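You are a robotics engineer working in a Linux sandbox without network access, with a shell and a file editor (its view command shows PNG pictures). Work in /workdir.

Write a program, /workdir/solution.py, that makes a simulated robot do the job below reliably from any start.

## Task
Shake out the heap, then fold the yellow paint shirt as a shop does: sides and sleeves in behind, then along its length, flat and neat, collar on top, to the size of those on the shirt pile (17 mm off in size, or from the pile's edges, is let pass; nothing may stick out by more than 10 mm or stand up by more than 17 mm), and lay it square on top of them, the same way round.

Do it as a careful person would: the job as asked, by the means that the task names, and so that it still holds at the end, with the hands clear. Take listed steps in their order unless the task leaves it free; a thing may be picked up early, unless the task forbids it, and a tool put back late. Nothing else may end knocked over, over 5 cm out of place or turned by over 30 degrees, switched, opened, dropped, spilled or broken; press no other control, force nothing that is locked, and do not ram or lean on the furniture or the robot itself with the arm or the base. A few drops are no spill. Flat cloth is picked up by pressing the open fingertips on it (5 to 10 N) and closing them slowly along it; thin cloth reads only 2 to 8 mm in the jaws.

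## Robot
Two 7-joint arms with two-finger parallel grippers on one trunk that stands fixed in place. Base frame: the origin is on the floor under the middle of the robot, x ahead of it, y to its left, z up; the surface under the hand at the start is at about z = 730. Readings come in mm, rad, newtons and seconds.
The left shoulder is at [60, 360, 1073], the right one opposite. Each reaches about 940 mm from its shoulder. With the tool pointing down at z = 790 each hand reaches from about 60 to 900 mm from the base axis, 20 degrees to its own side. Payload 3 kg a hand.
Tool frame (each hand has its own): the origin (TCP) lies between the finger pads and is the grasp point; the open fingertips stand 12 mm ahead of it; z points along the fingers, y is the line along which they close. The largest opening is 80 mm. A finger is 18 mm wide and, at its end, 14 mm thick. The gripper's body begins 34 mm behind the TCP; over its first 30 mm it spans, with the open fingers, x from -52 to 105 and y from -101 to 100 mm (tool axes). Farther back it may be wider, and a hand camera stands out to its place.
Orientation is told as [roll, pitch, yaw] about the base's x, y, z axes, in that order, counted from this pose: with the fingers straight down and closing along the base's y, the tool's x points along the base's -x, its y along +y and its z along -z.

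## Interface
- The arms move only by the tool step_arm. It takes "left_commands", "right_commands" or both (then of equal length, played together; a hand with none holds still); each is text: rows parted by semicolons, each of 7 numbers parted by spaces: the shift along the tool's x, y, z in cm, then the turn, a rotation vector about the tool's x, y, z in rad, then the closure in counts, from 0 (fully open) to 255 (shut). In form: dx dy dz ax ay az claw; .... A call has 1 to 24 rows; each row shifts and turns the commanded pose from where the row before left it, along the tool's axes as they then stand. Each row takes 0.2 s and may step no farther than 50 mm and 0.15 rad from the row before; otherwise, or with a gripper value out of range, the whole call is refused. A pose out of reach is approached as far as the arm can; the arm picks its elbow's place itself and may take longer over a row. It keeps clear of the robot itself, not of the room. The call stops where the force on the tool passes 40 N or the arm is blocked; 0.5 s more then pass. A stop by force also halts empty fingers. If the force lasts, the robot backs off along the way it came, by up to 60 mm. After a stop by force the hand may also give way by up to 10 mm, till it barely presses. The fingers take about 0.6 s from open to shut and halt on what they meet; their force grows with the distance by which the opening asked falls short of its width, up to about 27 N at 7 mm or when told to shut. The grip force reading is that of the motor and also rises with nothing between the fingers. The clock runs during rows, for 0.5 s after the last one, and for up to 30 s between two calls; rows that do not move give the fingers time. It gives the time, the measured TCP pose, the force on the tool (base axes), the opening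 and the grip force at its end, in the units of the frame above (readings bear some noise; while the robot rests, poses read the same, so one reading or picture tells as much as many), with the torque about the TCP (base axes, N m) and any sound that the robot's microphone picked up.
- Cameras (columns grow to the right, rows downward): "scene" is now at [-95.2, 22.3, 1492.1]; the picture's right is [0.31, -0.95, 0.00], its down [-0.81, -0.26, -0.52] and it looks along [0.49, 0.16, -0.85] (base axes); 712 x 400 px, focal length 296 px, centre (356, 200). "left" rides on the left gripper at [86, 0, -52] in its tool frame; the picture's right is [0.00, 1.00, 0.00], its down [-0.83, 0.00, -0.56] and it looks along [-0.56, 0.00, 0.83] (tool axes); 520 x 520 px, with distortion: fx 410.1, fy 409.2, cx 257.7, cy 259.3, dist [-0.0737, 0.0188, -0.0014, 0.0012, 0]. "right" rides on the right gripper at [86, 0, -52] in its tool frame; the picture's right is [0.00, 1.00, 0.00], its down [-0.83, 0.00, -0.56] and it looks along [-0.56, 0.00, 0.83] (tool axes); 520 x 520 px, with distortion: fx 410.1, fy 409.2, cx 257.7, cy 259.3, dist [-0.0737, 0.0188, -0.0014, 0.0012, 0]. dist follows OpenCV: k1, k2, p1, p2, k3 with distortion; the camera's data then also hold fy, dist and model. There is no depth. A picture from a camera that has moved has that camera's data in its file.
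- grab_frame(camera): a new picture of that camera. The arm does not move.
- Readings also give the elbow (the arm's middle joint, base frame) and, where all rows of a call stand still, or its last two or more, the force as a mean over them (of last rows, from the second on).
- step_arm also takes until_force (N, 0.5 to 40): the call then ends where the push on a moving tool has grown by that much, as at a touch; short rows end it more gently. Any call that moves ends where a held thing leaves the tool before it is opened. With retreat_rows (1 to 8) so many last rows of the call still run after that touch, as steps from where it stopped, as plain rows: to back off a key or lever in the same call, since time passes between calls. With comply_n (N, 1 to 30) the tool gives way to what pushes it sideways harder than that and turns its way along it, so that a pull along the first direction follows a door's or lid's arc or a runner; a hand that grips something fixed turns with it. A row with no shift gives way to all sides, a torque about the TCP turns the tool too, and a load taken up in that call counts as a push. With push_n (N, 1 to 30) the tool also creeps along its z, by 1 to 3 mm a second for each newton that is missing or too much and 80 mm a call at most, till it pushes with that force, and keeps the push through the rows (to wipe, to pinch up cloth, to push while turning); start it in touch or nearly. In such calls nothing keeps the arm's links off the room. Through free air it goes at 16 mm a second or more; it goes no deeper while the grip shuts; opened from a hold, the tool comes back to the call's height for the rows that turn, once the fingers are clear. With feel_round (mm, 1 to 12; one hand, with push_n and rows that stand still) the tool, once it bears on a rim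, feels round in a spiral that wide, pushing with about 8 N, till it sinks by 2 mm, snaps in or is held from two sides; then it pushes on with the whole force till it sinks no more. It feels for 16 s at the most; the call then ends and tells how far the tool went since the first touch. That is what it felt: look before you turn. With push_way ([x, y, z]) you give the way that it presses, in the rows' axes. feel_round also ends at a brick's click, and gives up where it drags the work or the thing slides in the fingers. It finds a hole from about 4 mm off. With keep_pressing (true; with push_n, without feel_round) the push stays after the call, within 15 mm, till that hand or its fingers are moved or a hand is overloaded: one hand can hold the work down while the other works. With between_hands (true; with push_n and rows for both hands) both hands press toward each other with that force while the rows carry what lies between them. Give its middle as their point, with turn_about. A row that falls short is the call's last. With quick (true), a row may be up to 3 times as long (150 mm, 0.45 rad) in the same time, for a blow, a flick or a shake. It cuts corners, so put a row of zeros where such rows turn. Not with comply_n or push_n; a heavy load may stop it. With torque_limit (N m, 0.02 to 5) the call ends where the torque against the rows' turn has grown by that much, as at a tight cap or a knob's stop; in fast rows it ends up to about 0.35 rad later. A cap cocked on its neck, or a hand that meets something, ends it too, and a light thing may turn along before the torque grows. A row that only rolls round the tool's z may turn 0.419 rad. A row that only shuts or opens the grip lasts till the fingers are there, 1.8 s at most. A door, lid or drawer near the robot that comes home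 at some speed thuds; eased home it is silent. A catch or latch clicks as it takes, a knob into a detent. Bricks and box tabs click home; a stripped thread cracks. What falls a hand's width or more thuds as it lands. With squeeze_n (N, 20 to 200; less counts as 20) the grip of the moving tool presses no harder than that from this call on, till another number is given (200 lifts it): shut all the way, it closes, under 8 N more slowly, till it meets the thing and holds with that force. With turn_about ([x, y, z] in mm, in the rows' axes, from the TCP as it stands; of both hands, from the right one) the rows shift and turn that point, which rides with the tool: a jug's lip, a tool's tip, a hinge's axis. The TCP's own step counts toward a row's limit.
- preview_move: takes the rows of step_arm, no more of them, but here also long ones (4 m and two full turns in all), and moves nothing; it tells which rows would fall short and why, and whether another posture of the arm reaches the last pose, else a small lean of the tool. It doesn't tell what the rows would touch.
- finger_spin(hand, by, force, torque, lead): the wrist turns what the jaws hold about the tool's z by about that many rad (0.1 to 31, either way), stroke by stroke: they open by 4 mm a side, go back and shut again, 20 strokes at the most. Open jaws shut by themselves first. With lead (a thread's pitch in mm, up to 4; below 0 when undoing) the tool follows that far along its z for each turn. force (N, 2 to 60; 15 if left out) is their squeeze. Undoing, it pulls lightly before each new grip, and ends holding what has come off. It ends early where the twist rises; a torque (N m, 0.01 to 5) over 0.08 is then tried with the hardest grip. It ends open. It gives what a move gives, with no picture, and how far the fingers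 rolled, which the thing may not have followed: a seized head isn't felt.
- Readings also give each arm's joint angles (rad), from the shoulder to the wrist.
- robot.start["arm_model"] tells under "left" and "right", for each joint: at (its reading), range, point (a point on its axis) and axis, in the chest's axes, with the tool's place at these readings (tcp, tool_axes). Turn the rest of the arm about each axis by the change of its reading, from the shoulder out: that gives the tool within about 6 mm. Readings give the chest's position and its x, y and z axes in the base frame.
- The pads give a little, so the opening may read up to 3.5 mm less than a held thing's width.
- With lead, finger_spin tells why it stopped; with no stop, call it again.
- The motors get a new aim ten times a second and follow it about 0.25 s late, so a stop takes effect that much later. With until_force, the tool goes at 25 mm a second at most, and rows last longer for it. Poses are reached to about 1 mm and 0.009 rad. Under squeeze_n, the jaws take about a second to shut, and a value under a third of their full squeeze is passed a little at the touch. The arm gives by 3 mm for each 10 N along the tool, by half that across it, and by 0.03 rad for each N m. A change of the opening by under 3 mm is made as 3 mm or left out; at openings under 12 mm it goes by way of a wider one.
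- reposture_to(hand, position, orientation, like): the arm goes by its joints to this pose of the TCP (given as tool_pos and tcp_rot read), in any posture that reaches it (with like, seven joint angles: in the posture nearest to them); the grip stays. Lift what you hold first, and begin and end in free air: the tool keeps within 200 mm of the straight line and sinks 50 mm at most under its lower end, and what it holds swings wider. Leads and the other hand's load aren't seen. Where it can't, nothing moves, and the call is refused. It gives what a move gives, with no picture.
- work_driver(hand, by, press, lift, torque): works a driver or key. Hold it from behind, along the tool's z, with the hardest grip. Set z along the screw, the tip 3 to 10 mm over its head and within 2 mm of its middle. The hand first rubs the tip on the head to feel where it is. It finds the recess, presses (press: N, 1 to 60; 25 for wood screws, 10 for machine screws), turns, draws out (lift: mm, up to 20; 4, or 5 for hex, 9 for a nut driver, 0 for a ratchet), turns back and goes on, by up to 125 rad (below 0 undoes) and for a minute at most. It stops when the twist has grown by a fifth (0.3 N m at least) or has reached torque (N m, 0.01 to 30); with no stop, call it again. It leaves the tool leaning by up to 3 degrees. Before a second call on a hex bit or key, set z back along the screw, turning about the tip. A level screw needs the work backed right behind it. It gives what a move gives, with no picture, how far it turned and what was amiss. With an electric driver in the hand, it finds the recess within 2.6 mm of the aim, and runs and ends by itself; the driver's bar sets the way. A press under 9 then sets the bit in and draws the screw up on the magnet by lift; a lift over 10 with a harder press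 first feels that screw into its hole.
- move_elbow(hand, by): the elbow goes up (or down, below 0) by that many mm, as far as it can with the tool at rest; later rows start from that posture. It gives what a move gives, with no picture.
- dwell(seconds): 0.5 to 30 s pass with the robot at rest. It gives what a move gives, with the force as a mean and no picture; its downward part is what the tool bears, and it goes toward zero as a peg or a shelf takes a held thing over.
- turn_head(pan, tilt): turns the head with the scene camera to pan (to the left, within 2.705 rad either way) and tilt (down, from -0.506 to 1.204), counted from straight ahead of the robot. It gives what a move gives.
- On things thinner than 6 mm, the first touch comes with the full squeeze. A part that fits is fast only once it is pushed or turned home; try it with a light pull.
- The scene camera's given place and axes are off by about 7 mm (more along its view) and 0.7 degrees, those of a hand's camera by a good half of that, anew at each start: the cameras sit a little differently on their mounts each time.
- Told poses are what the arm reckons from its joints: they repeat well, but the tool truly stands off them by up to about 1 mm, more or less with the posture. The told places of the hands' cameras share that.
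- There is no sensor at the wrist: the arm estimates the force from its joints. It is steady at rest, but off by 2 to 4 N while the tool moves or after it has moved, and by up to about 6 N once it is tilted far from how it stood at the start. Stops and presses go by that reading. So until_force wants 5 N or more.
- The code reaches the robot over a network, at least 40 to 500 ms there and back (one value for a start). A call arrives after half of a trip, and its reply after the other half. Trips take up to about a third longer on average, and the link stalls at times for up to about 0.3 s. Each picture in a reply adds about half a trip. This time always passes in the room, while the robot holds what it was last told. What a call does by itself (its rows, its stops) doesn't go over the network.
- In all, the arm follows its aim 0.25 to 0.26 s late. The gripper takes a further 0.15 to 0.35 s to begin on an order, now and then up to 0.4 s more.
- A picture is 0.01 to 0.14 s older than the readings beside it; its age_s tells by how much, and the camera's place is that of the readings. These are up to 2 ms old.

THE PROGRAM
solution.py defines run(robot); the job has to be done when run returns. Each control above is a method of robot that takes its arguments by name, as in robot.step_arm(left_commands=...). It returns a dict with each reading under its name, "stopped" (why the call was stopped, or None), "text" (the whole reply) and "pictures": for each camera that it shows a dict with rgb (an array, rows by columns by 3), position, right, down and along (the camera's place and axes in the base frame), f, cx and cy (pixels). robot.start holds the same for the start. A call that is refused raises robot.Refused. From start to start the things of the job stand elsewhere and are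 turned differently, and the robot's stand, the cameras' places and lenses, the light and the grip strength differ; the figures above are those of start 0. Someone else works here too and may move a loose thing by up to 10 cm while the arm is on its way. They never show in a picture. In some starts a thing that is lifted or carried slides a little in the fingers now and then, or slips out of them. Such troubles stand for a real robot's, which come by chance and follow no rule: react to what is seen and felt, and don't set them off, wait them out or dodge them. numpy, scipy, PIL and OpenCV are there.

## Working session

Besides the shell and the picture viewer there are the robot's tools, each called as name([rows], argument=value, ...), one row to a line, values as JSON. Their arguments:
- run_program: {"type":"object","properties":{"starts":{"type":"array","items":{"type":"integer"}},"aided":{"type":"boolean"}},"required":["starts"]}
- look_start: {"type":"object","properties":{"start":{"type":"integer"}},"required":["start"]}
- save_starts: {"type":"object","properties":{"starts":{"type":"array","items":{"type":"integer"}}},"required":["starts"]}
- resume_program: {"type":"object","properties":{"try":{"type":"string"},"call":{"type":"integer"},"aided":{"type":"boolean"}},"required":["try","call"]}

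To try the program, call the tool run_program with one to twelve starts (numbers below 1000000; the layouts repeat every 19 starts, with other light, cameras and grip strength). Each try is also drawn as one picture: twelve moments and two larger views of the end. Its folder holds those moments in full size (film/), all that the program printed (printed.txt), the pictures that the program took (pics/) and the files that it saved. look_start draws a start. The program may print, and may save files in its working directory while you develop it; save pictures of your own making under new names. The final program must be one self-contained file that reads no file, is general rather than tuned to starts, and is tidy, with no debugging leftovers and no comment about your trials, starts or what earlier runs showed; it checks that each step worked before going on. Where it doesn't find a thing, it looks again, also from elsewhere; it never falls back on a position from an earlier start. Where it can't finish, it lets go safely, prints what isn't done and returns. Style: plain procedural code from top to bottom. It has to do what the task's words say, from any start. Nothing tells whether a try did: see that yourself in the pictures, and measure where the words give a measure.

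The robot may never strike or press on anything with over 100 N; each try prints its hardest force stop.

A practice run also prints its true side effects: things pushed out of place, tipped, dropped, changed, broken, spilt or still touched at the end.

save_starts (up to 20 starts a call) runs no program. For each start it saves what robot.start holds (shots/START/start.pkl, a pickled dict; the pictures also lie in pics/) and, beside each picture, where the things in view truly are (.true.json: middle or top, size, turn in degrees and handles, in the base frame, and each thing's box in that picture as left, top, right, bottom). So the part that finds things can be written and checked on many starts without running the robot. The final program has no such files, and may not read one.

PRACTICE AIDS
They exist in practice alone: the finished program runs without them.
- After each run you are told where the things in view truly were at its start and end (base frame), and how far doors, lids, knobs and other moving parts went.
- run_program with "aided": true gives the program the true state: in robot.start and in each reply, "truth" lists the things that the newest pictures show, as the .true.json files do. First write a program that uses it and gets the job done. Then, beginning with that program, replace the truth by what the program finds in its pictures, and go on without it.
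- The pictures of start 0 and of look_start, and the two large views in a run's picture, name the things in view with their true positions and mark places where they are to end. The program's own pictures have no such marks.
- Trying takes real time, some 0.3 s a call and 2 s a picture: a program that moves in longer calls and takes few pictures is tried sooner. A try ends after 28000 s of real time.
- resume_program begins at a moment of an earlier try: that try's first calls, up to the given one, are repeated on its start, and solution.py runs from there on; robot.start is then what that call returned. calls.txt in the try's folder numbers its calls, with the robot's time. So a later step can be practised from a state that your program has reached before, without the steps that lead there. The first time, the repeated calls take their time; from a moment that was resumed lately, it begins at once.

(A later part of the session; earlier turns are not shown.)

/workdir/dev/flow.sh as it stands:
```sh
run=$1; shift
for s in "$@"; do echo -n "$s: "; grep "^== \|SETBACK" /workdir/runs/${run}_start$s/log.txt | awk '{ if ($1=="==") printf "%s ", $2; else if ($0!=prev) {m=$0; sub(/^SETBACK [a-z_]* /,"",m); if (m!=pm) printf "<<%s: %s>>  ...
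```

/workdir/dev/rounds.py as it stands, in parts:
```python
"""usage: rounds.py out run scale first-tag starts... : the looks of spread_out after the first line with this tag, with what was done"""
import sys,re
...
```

run_program(starts=[0,1,2,3,4,6,7,8,9,13,15,18], aided=true)

```text
start 0: the program ran to its end; ended at 663 s after 408 calls; force stops 0; side effects: none; picture: runs/031_start0/film.png
truly, at the start (base frame, mm): yellow paint shirt middle [385.0, 59.0, 762.0], its own corners (two of the hem, then the upper outer ends) [[464.0, 63.0, 731.0], [392.0, 54.0, 731.0], [336.0, 157.0, 731.0], [440.0, -18.0, 731.0]], the middle of its top edge [301.0, 81.0, 735.0], 20% lying open; laundry tray middle [623.0, 414.0, 755.0], turned -12.0 degrees; folded purple paint shirt middle [666.0, -536.0, 761.0], turned -82.0 degrees
truly, at the end (base frame, mm): yellow paint shirt middle [665.0, -49.0, 741.0], its own corners (two of the hem, then the upper outer ends) [[627.0, 80.0, 739.0], [552.0, 6.0, 745.0], [726.0, -293.0, 733.0], [692.0, 139.0, 754.0]], the middle of its top edge [633.0, -98.0, 737.0], 46% lying open
Not done: the shirt does not lie flat

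start 1: the program ran to its end; ended at 801 s after 461 calls; force stops 0; side effects: shirt is still touched; picture: runs/031_start1/film.png
truly, at the start (base frame, mm): yellow paint shirt middle [441.0, 77.0, 762.0], its own corners (two of the hem, then the upper outer ends) [[362.0, 73.0, 731.0], [434.0, 82.0, 731.0], [490.0, -21.0, 731.0], [386.0, 154.0, 731.0]], the middle of its top edge [525.0, 55.0, 735.0], 20% lying open; laundry tray middle [647.0, 418.0, 755.0], turned -15.0 degrees
truly, at the end (base frame, mm): yellow paint shirt middle [397.0, -4.0, 1137.0], its own corners (two of the hem, then the upper outer ends) [[393.0, -267.0, 1191.0], [392.0, -84.0, 986.0], [408.0, 209.0, 1188.0], [372.0, 20.0, 1029.0]], the middle of its top edge [424.0, 157.0, 1150.0], 22% lying open

start 2: the program ran to its end; ended at 711 s after 411 calls; force stops 0; side effects: none; picture: runs/031_start2/film.png
truly, at the start (base frame, mm): yellow paint shirt middle [391.0, 27.0, 762.0], its own corners (two of the hem, then the upper outer ends) [[312.0, 23.0, 731.0], [384.0, 32.0, 731.0], [440.0, -71.0, 731.0], [336.0, 104.0, 731.0]], the middle of its top edge [475.0, 5.0, 735.0], 20% lying open; laundry tray middle [654.0, 416.0, 755.0], turned 1.0 degrees
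truly, at the end (base frame, mm): yellow paint shirt middle [608.0, -46.0, 735.0], its own corners (two of the hem, then the upper outer ends) [[698.0, -317.0, 738.0], [514.0, -78.0, 744.0], [713.0, 213.0, 743.0], [414.0, -163.0, 732.0]], the middle of its top edge [498.0, 83.0, 732.0], 67% lying open
Not done: the shirt does not lie flat

start 3: the program ran to its end; ended at 801 s after 457 calls; force stops 0; side effects: shirt is still touched; picture: runs/031_start3/film.png
truly, at the start (base frame, mm): yellow paint shirt middle [485.0, 9.0, 762.0], its own corners (two of the hem, then the upper outer ends) [[564.0, 13.0, 731.0], [492.0, 4.0, 731.0], [436.0, 107.0, 731.0], [540.0, -68.0, 731.0]], the middle of its top edge [401.0, 31.0, 735.0], 20% lying open; laundry tray middle [727.0, 397.0, 755.0], turned 5.0 degrees; folded purple paint shirt middle [726.0, -529.0, 761.0], turned -56.0 degrees; folded teal paint shirt middle [728.0, -540.0, 740.0], turned -59.0 degrees
truly, at the end (base frame, mm): yellow paint shirt middle [582.0, -94.0, 745.0], its own corners (two of the hem, then the upper outer ends) [[553.0, -30.0, 760.0], [434.0, 40.0, 732.0], [461.0, 75.0, 732.0], [741.0, -300.0, 739.0]], the middle of its top edge [544.0, -158.0, 747.0], 38% lying open; folded purple paint shirt middle [726.0, -529.0, 761.0], turned -56.0 degrees; folded teal paint shirt middle [728.0, -540.0, 740.0], turned -59.0 degrees; laundry tray middle [727.0, 397.0, 755.0], turned 5.0 degrees

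start 4: the program ran to its end; ended at 630 s after 388 calls; force stops 0; side effects: none; picture: runs/031_start4/film.png
truly, at the start (base frame, mm): yellow paint shirt middle [391.0, 27.0, 762.0], its own corners (two of the hem, then the upper outer ends) [[312.0, 23.0, 731.0], [384.0, 32.0, 731.0], [440.0, -71.0, 731.0], [336.0, 104.0, 731.0]], the middle of its top edge [475.0, 5.0, 735.0], 20% lying open; laundry tray middle [590.0, 397.0, 755.0], turned 10.0 degrees; folded purple paint shirt middle [647.0, -500.0, 761.0], turned -77.0 degrees; folded teal paint shirt middle [650.0, -502.0, 740.0], turned -79.0 degrees
truly, at the end (base frame, mm): yellow paint shirt middle [689.0, 8.0, 743.0], its own corners (two of the hem, then the upper outer ends) [[723.0, 201.0, 735.0], [721.0, 69.0, 733.0], [689.0, -265.0, 745.0], [693.0, 213.0, 740.0]], the middle of its top edge [635.0, -32.0, 740.0], 31% lying open
Not done: the shirt does not lie flat

start 6: the program ran to its end; ended at 802 s after 432 calls; force stops 0; side effects: none; picture: runs/031_start6/film.png
truly, at the start (base frame, mm): yellow paint shirt middle [441.0, 27.0, 762.0], its own corners (two of the hem, then the upper outer ends) [[362.0, 23.0, 731.0], [434.0, 32.0, 731.0], [490.0, -71.0, 731.0], [386.0, 104.0, 731.0]], the middle of its top edge [525.0, 5.0, 735.0], 20% lying open; laundry tray middle [669.0, 366.0, 755.0], turned 13.0 degrees
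truly, at the end (base frame, mm): yellow paint shirt middle [612.0, -157.0, 746.0], its own corners (two of the hem, then the upper outer ends) [[566.0, -93.0, 732.0], [436.0, -77.0, 734.0], [634.0, -231.0, 731.0], [707.0, -258.0, 731.0]], the middle of its top edge [690.0, -273.0, 736.0], 37% lying open; folded purple paint shirt middle [731.0, -506.0, 761.0], turned -81.0 degrees; folded teal paint shirt middle [733.0, -508.0, 740.0], turned -84.0 degrees

start 7: the program ran to its end; ended at 804 s after 474 calls; force stops 1, the hardest at 40 N; side effects: shirt is still touched; picture: runs/031_start7/film.png
truly, at the start (base frame, mm): yellow paint shirt middle [391.0, 27.0, 762.0], its own corners (two of the hem, then the upper outer ends) [[312.0, 23.0, 731.0], [384.0, 32.0, 731.0], [440.0, -71.0, 731.0], [336.0, 104.0, 731.0]], the middle of its top edge [475.0, 5.0, 735.0], 20% lying open; laundry tray middle [565.0, 417.0, 755.0], turned 1.0 degrees; folded purple paint shirt middle [691.0, -539.0, 761.0], turned -105.0 degrees
truly, at the end (base frame, mm): yellow paint shirt middle [616.0, -50.0, 740.0], its own corners (two of the hem, then the upper outer ends) [[526.0, -99.0, 740.0], [682.0, -291.0, 743.0], [441.0, -164.0, 739.0], [681.0, 194.0, 749.0]], the middle of its top edge [523.0, 83.0, 742.0], 58% lying open; laundry tray middle [565.0, 417.0, 755.0], turned 1.0 degrees; folded purple paint shirt middle [691.0, -539.0, 761.0], turned -105.0 degrees

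start 8: the program ran to its end; ended at 639 s after 389 calls; force stops 0; side effects: none; picture: runs/031_start8/film.png
truly, at the start (base frame, mm): yellow paint shirt middle [491.0, 77.0, 762.0], its own corners (two of the hem, then the upper outer ends) [[412.0, 73.0, 731.0], [484.0, 82.0, 731.0], [540.0, -21.0, 731.0], [436.0, 154.0, 731.0]], the middle of its top edge [575.0, 55.0, 735.0], 20% lying open; folded purple paint shirt middle [820.0, -499.0, 761.0], turned -79.0 degrees; folded teal paint shirt middle [822.0, -501.0, 740.0], turned -81.0 degrees
truly, at the end (base frame, mm): yellow paint shirt middle [668.0, -37.0, 740.0], its own corners (two of the hem, then the upper outer ends) [[739.0, 221.0, 741.0], [573.0, -1.0, 765.0], [729.0, -287.0, 754.0], [470.0, 52.0, 734.0]], the middle of its top edge [693.0, -54.0, 732.0], 44% lying open
Not done: the shirt does not lie flat

start 9: the program ran to its end; ended at 803 s after 455 calls; force stops 0; side effects: none; picture: runs/031_start9/film.png
truly, at the start (base frame, mm): yellow paint shirt middle [391.0, 27.0, 762.0], its own corners (two of the hem, then the upper outer ends) [[312.0, 23.0, 731.0], [384.0, 32.0, 731.0], [440.0, -71.0, 731.0], [336.0, 104.0, 731.0]], the middle of its top edge [475.0, 5.0, 735.0], 20% lying open; laundry tray middle [611.0, 386.0, 755.0], turned 3.0 degrees; folded purple paint shirt middle [592.0, -507.0, 761.0], turned -57.0 degrees; folded teal paint shirt middle [595.0, -518.0, 740.0], turned -60.0 degrees
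truly, at the end (base frame, mm): yellow paint shirt middle [497.0, -42.0, 737.0], its own corners (two of the hem, then the upper outer ends) [[715.0, 89.0, 741.0], [713.0, -144.0, 732.0], [427.0, -202.0, 736.0], [366.0, 97.0, 752.0]], the middle of its top edge [298.0, -64.0, 741.0], 81% lying open; laundry tray middle [611.0, 386.0, 755.0], turned 3.0 degrees; folded purple paint shirt middle [592.0, -507.0, 761.0], turned -57.0 degrees; folded teal paint shirt middle [595.0, -518.0, 740.0], turned -60.0 degrees

start 13: the program ran to its end; ended at 800 s after 456 calls; force stops 0; side effects: none; picture: runs/031_start13/film.png
truly, at the start (base frame, mm): yellow paint shirt middle [491.0, 27.0, 762.0], its own corners (two of the hem, then the upper outer ends) [[412.0, 23.0, 731.0], [484.0, 32.0, 731.0], [540.0, -71.0, 731.0], [436.0, 104.0, 731.0]], the middle of its top edge [575.0, 5.0, 735.0], 20% lying open; laundry tray middle [749.0, 381.0, 755.0], turned -5.0 degrees
truly, at the end (base frame, mm): yellow paint shirt middle [625.0, -99.0, 743.0], its own corners (two of the hem, then the upper outer ends) [[721.0, -201.0, 746.0], [863.0, -163.0, 734.0], [670.0, -213.0, 740.0], [453.0, -47.0, 740.0]], the middle of its top edge [485.0, -119.0, 737.0], 38% lying open; folded purple paint shirt middle [662.0, -500.0, 761.0], turned -111.0 degrees; folded teal paint shirt middle [656.0, -504.0, 740.0], turned -114.0 degrees; laundry tray middle [749.0, 381.0, 755.0], turned -5.0 degrees

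start 15: the program ran to its end; ended at 803 s after 425 calls; force stops 0; side effects: shirt is still touched; picture: runs/031_start15/film.png
truly, at the start (base frame, mm): yellow paint shirt middle [541.0, 27.0, 762.0], its own corners (two of the hem, then the upper outer ends) [[462.0, 22.0, 731.0], [534.0, 31.0, 731.0], [590.0, -71.0, 731.0], [486.0, 104.0, 731.0]], the middle of its top edge [625.0, 5.0, 735.0], 20% lying open
truly, at the end (base frame, mm): yellow paint shirt middle [502.0, -81.0, 1034.0], its own corners (two of the hem, then the upper outer ends) [[457.0, -127.0, 948.0], [491.0, -133.0, 1156.0], [503.0, -135.0, 1037.0], [572.0, -78.0, 809.0]], the middle of its top edge [407.0, -33.0, 944.0], 13% lying open

start 18: the program ran to its end; ended at 800 s after 445 calls; force stops 15, the hardest at 40 N; side effects: shirt is still touched; picture: runs/031_start18/film.png
truly, at the start (base frame, mm): yellow paint shirt middle [441.0, 127.0, 762.0], its own corners (two of the hem, then the upper outer ends) [[362.0, 123.0, 731.0], [434.0, 132.0, 731.0], [490.0, 29.0, 731.0], [386.0, 204.0, 731.0]], the middle of its top edge [525.0, 105.0, 735.0], 20% lying open; laundry tray middle [721.0, 492.0, 755.0], turned 4.0 degrees
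truly, at the end (base frame, mm): yellow paint shirt middle [604.0, 29.0, 743.0], its own corners (two of the hem, then the upper outer ends) [[488.0, -130.0, 741.0], [484.0, -54.0, 734.0], [640.0, 173.0, 731.0], [502.0, -6.0, 735.0]], the middle of its top edge [682.0, 154.0, 732.0], 33% lying open; folded purple paint shirt middle [614.0, -483.0, 761.0], turned -100.0 degrees; folded teal paint shirt middle [610.0, -496.0, 740.0], turned -102.0 degrees
```

```bash
cd /workdir; sed -i 's/grep "^== \\|SETBACK"/grep "^== \\|SETBACK\\|^FLAT\\|^MESS"/; s/{ if (\$1=="==") printf "%s ", \$2;/{ if ($1=="FLAT") printf "*FLAT(%d)* ", $2; else if ($1=="MESS") printf "[%s] ", $2; else if ($1=="==") printf "%s ", $2;/' dev/flow.sh; bash dev/flow.sh 031 0 1 2 3 4 6 7 8 9 13 15 18 | grep . | sed 's/T tr tr S/TT/g; s/spread_out/sp/g; s/<<T: the shirt does not lie flat>> W//g'; python dev/rounds.py /tmp/r1.png 031 0.26 MESS 0 2 4 8
```

```text
0: sp T S R H *FLAT(101)* [hang] W sp TT TT TT R TT TT T  sp T  sp T  sp T  W ret 
1: sp T S H *FLAT(71)* [side] F1 <<fold_side: made slip>> W sp H H H H H H H *FLAT(216)* [strip] F1 F2 W sp TT R TT TT TT 
2: sp T S H *FLAT(70)* [strip] F1 F2 W sp TT R TT TT TT TT T  sp T  sp T  sp T  W ret 
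3: sp T S R H *FLAT(101)* [packet] F1 F2 F3 <<F3: the sides did not fold in to the width of the pile>> W sp TT R R R R R R R R R R TT TT R TT T tr tr 
4: sp T S H *FLAT(69)* [hang] W sp TT TT TT TT TT T  sp T  sp T  sp T  W ret 
6: sp T S H *FLAT(73)* [strip] F1 F2 W sp TT TT R H H H H H R H *FLAT(464)* [packet] F1 F2 F3 pick_up W sp T tr tr 
7: sp T S H *FLAT(65)* [packet] F1 F2 F3 pick_up W sp TT H R H H *FLAT(214)* [hang] W sp TT H *FLAT(128)* [side] F1 <<fold_side: made slip>> W sp H *FLAT(30)* [strip] F1 F2 W sp TT T tr 
8: sp T S H *FLAT(66)* [hang] W sp TT TT TT TT TT T  sp T  sp T  sp T  W ret 
9: sp T S H H *FLAT(97)* [side] F1 <<fold_side: made slip>> W sp H H H H H H H H *FLAT(241)* [strip] F1 F2 W sp TT R H R H H H H H lay_by_hem 
13: sp T S H *FLAT(64)* [side] F1 <<fold_side: made slip>> W sp H H *FLAT(62)* [strip] F1 F2 W sp TT R TT TT TT R TT R 
15: sp T S H *FLAT(79)* [packet] F1 <<fold_side: a move was out of reach>> W sp H H H H R R H H *FLAT(258)* [hang] W sp TT H *FLAT(142)* [side] F1 <<fold_side: made slip>> W sp R H H H H T tr tr 
18: sp T S H *FLAT(70)* [strip] F1 F2 W sp TT R R R R R R R R R R TT TT R TT T tr tr 
```

View /tmp/r1.png

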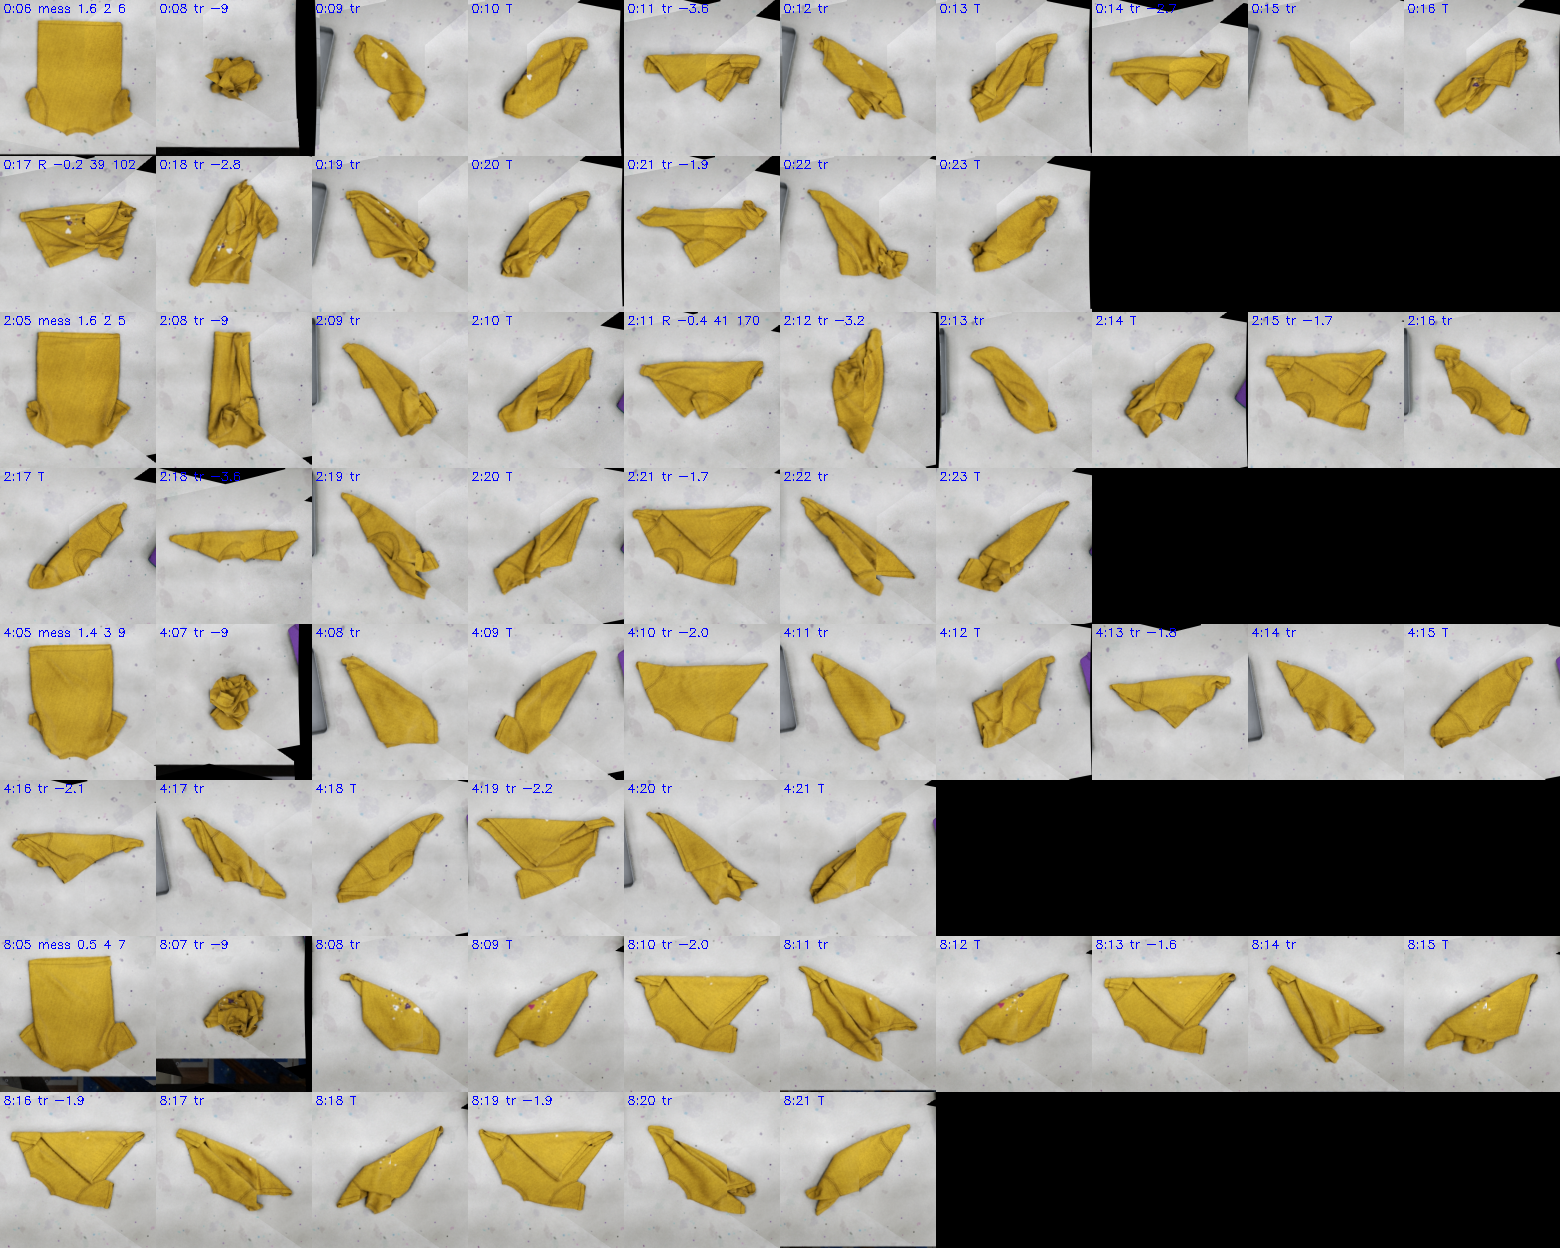

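```bash
cd /workdir && wc -l src/*.py && cat dev/mk.sh && cat src/a_head.py
```

```text
  103 src/a_head.py
  113 src/b_move.py
  186 src/c_see.py
  195 src/d_look.py
  645 src/e_job.py
 1242 total
#!/bin/bash
# usage: mk.sh files...  : development build
cd /workdir; cat src/[a-e]_*.py "$@" dev/guard.py > solution.py; python -m py_compile solution.py
"""Shakes out the yellow shirt, folds it as a shop does and lays it on the shirt pile.

Lengths are in mm and angles in rad, in the base frame. A pose is (position, rotation matrix).
"""
from types import SimpleNamespace

import cv2
import numpy as np
from scipy.optimize import least_squares
from scipy.spatial import cKDTree
from scipy.spatial.transform import Rotation

HANDS = ('left', 'right')
SIDE = {'left': 1, 'right': -1}
OTHER = {'left': 'right', 'right': 'left'}
SHOULDER = {hand: np.array([60.0, 360.0 * SIDE[hand]]) for hand in HANDS}
FINGERS_DOWN = np.diag([-1.0, 1.0, -1.0])
TABLE = 730.0
FINGERTIP = 12.0    # the fingertips stand this far ahead of the TCP
PLY = 3.0           # thickness of the flat shirt, front and back together

# Half of the shirt's body: (distance from the hem, distance from the middle line).
HEM_CORNER, ARMPIT, SHOULDER_SEAM, COLLAR_TIP = (0, 160), (255, 160), (388, 138), (430, 55)

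CAMERA_AT, CAMERA_LOOKS = np.array([86.0, 0, -52]), np.array([-0.56, 0, 0.83])
POSTURE = {'left': [0.0, 0.0, 0.5, 1.82, -0.2, 1.4, -1.0], 'right': [-1.4, 0.45, 1.9, 1.96, -0.62, 1.5, -0.92]}
PARKING = {'left': (500, 260), 'right': (480, -400)}
REACH, EASY_REACH, WRIST = 785, (365, 768), 207
PRESS, TOUCH = 3.5, 1.6
LAY_OPENING, LAY_BITE, LAY_LEAN, SLACK = 38, 27, 0.45, 12
SHAKE = np.array([(0, 0, 90), (0, 0, 0), (0, 0, 90), (0, 0, 0)])
SHAKES, HEM_ROUNDS, HEM_SCORE, TIP_OPENING, FLAT, BLOTS, SHUFFLE, HEM_X = 6, 10, -1.5, 50, (6, 16), 500, 100, 755
SIDE_SLACK, HEM_SLACK, DUCK, CORNER_STATION, TAPER, NARROW = 9, 26, 0.32, 24, 35, 3
SIDE_OPENING, SIDE_BITE, SIDE_OVERRUN, SIDE_LEAN, SIDE_HEIGHTS, SIDE_MISS = 34, np.array([22, 26]), np.array([10, -14]), (0.17, 0.45), (20, 36), 14
HEM_SPAN, HEM_INWARD, HEM_OPENING, HEM_BITE, HEM_LOSS, HEM_LEAN, HEM_HEIGHT, LENGTH_MISS = 114, 0.15, 38, 27, 18, 0.55, 50, 14
END_OPENING, END_BITE, END_SWEEP, END_LEAN, END_CLEAR, OVER, SHORT = 48, 32, 55, 0.5, 16, 15, 2
END_SPAN, END_INWARD, END_SLIT = 130, 0.125, 28
PUSHER, GYRATION, PILE_LOFT, END_REST, PUSH_TILT, PUSH_LOW, PUSH_OFFSETS = 14, 80, 7, 18, 0.48, 2.5, (-38, 12)
HANDOVER, STRETCH, DRIFT, PILE_RIM, EDGE_MISS, STICK_OUT = -210, 12, (-1.0, 3.0), 4.5, 16, 12
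TUCKS, TUCK_OPENING, TUCK_DEPTH = (-25, 25, 75), 18, 12
PATS = [(30, 66), (30, 33), (30, 0), (30, -33), (30, -66), (-62, -66), (-62, 0), (-62, 66)]

now = SimpleNamespace()


class Setback(Exception):
    """A step did not come out as it should."""


# ---------------------------------------------------------------- geometry

def turn(vector):
    return Rotation.from_rotvec(vector).as_matrix()


def unit(vector):
    return np.asarray(vector, float) / np.linalg.norm(vector)


def left_of(direction):
    return np.array([-direction[1], direction[0]])


def turned(direction, angle):
    return np.cos(angle) * np.asarray(direction) + np.sin(angle) * left_of(direction)


def angle_between(first, second):
    return np.arctan2(left_of(first) @ second, np.dot(first, second))


def distance(a, b):
    return np.linalg.norm(np.subtract(a, b), axis=-1)


def at_height(point, height):
    return np.array([point[0], point[1], TABLE + height])


def rotation_of(attitude):
    """Fingers down with the camera at a heading, then the fingertips leaned toward x and y."""
    heading, lean_x, lean_y = attitude
    return turn([lean_y, -lean_x, 0]) @ turn([0, 0, heading - np.pi]) @ FINGERS_DOWN


def tips_at(point, height, rotation):
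    """The pose that puts the fingertips so high over this point of the table."""
    return at_height(point, height + 9 * abs(rotation[2, 0])) - FINGERTIP * rotation[:, 2], rotation


def attitude_of(hand, rotation):
    """The inverse of rotation_of, with the heading counted within the range of this hand's wrist."""
    fingers = rotation[:, 2]
    lean = fingers[:2] / np.sinc(np.arccos(np.clip(-fingers[2], -1, 1)) / np.pi)
    camera = turn([-lean[1], lean[0], 0]) @ rotation[:, 0]
    heading = (SIDE[hand] * np.arctan2(camera[1], camera[0]) + 0.9) % (2 * np.pi) - 0.9
    return np.array([SIDE[hand] * heading, *lean])


def facing(camera, lean=(0, 0)):
    return rotation_of((np.arctan2(camera[1], camera[0]), *lean))
```

```bash
cd /workdir && cat src/b_move.py
```

```text
# ---------------------------------------------------------------- moving

def call(control, **arguments):
    reply = getattr(now.robot, control)(**arguments)
    now.reading = {**now.reading, **reply}
    return reply


def pose(hand):
    tilt = Rotation.from_euler('xyz', now.reading[hand + '_tcp_rot']).as_matrix()
    return np.array(now.reading[hand + '_tool_pos'], float), tilt @ FINGERS_DOWN


def follow_aim(cut_short):
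    """Keeps the commanded poses in step with the robot's, which start anew after a stop."""
    for hand in HANDS:
        (aim, aim_turn), (place, place_turn) = now.aim[hand], pose(hand)
        free = place[2] > TABLE + 90 and np.linalg.norm(now.reading[hand + '_force']) < 6
        share = 1.0 if cut_short or distance(aim, place) > 15 else 0.3 if free else 0.0
        slip = Rotation.from_matrix(place_turn @ aim_turn.T).as_rotvec()
        now.aim[hand] = aim + share * (place - aim), turn(share * slip) @ aim_turn


def play(paths, **options):
    """Runs each hand through its list of (position, rotation, opening), one row each."""
    for first in range(0, len(next(iter(paths.values()))), 24):
        commands = {}
        for hand, path in paths.items():
            rows = []
            for place, rotation, opening in path[first:first + 24]:
                aim, aim_turn = now.aim[hand]
                row = *(aim_turn.T @ (place - aim) / 10), *Rotation.from_matrix(aim_turn.T @ rotation).as_rotvec()
                rows.append(' '.join(f'{value:.4f}' for value in row) + f' {round(255 * (1 - opening / 80))}')
                now.aim[hand], now.opening[hand] = (place, rotation), opening
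            commands[hand + '_commands'] = ';'.join(rows)
        reply = call('step_arm', **commands, **options)
        lag = max(distance(now.aim[hand][0], pose(hand)[0]) for hand in paths)
        fell_short = 'out of reach' in reply['text']
        follow_aim(fell_short or bool(reply['stopped']))
        if reply['stopped'] and 'as much as was asked' in reply['stopped']:
            return
        if reply['stopped'] or (fell_short and lag > 10):
            raise Setback(reply['stopped'] or 'a move was out of reach')


def move(*waypoints, **options):
    """Goes through waypoints, each {hand: (position, rotation, opening)}; what is None or left out stays.

    A waypoint's 'step' is its longest row in mm.
    """
    hands = [hand for hand in HANDS if any(hand in waypoint for waypoint in waypoints)]
    last = {hand: (*now.aim[hand], now.opening[hand]) for hand in hands}
    paths = {hand: [] for hand in hands}
    for waypoint in waypoints:
        goal = {hand: [old if new is None else new for old, new in zip(last[hand], (*waypoint.get(hand, ()), None, None, None))]
                for hand in hands}
        swing = {hand: attitude_of(hand, goal[hand][1]) - attitude_of(hand, last[hand][1]) for hand in hands}
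        rows = int(max(max(distance(goal[hand][0], last[hand][0]) / waypoint.get('step', 45),
                           np.linalg.norm(swing[hand]) / 0.125) for hand in hands)) + 1
        for hand in hands:
            place, attitude = last[hand][0], attitude_of(hand, last[hand][1])
            paths[hand] += [(place + (goal[hand][0] - place) * part, rotation_of(attitude + swing[hand] * part), goal[hand][2])
                            for part in np.arange(1, rows + 1) / rows]
        last = goal
    play(paths, **options)


def attempt(step, *arguments):
    """Runs a step that may be cut short without harm; tells whether it went through."""
    try:
        step(*arguments)
    except Setback:
        return False
    return True


def shifted(hands, shift, **extra):
    return {**{hand: (now.aim[hand][0] + shift,) for hand in hands}, **extra}


def set_opening(hands, opening):
    move({hand: (None, None, opening) for hand in hands})


def abreast(x, height, span, forward=0.0, inward=0.0):
    """Both hands side by side over the work lane, cameras outward."""
    return {hand: (at_height((x, now.lane + side * span / 2), height), facing((0, side), (forward, -side * inward)))
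            for hand, side in SIDE.items()}


def reach_lean(hand, point, closing):
    """The lean, at right angles to the closing line, that a hand needs for a far or very near point on the table."""
    outward = point - SHOULDER[hand]
    way, reach = left_of(closing) * np.sign(left_of(closing) @ outward), np.linalg.norm(outward)
    lever = WRIST * max(way @ outward / reach, 0.6)
    return way * np.clip((reach - np.clip(reach, *EASY_REACH)) / lever, -0.4, 0.4)


def within_reach(spots):
    """Whether each hand reaches its (point on the table, rotation)."""
    return all(310 < distance(point - WRIST * rotation[:2, 2], SHOULDER[hand]) < REACH for hand, (point, rotation) in spots.items())


def unwind(hand, place, rotation):
    """Goes to a pose in free air by the joints, which brings elbow and wrist back to their usual posture."""
    try:
        call('reposture_to', hand=hand, position=place.tolist(), like=POSTURE[hand],
             orientation=Rotation.from_matrix(rotation @ FINGERS_DOWN).as_euler('xyz').tolist())
        now.aim[hand] = pose(hand)
    except now.robot.Refused:
        move({hand: (place, rotation)})
```

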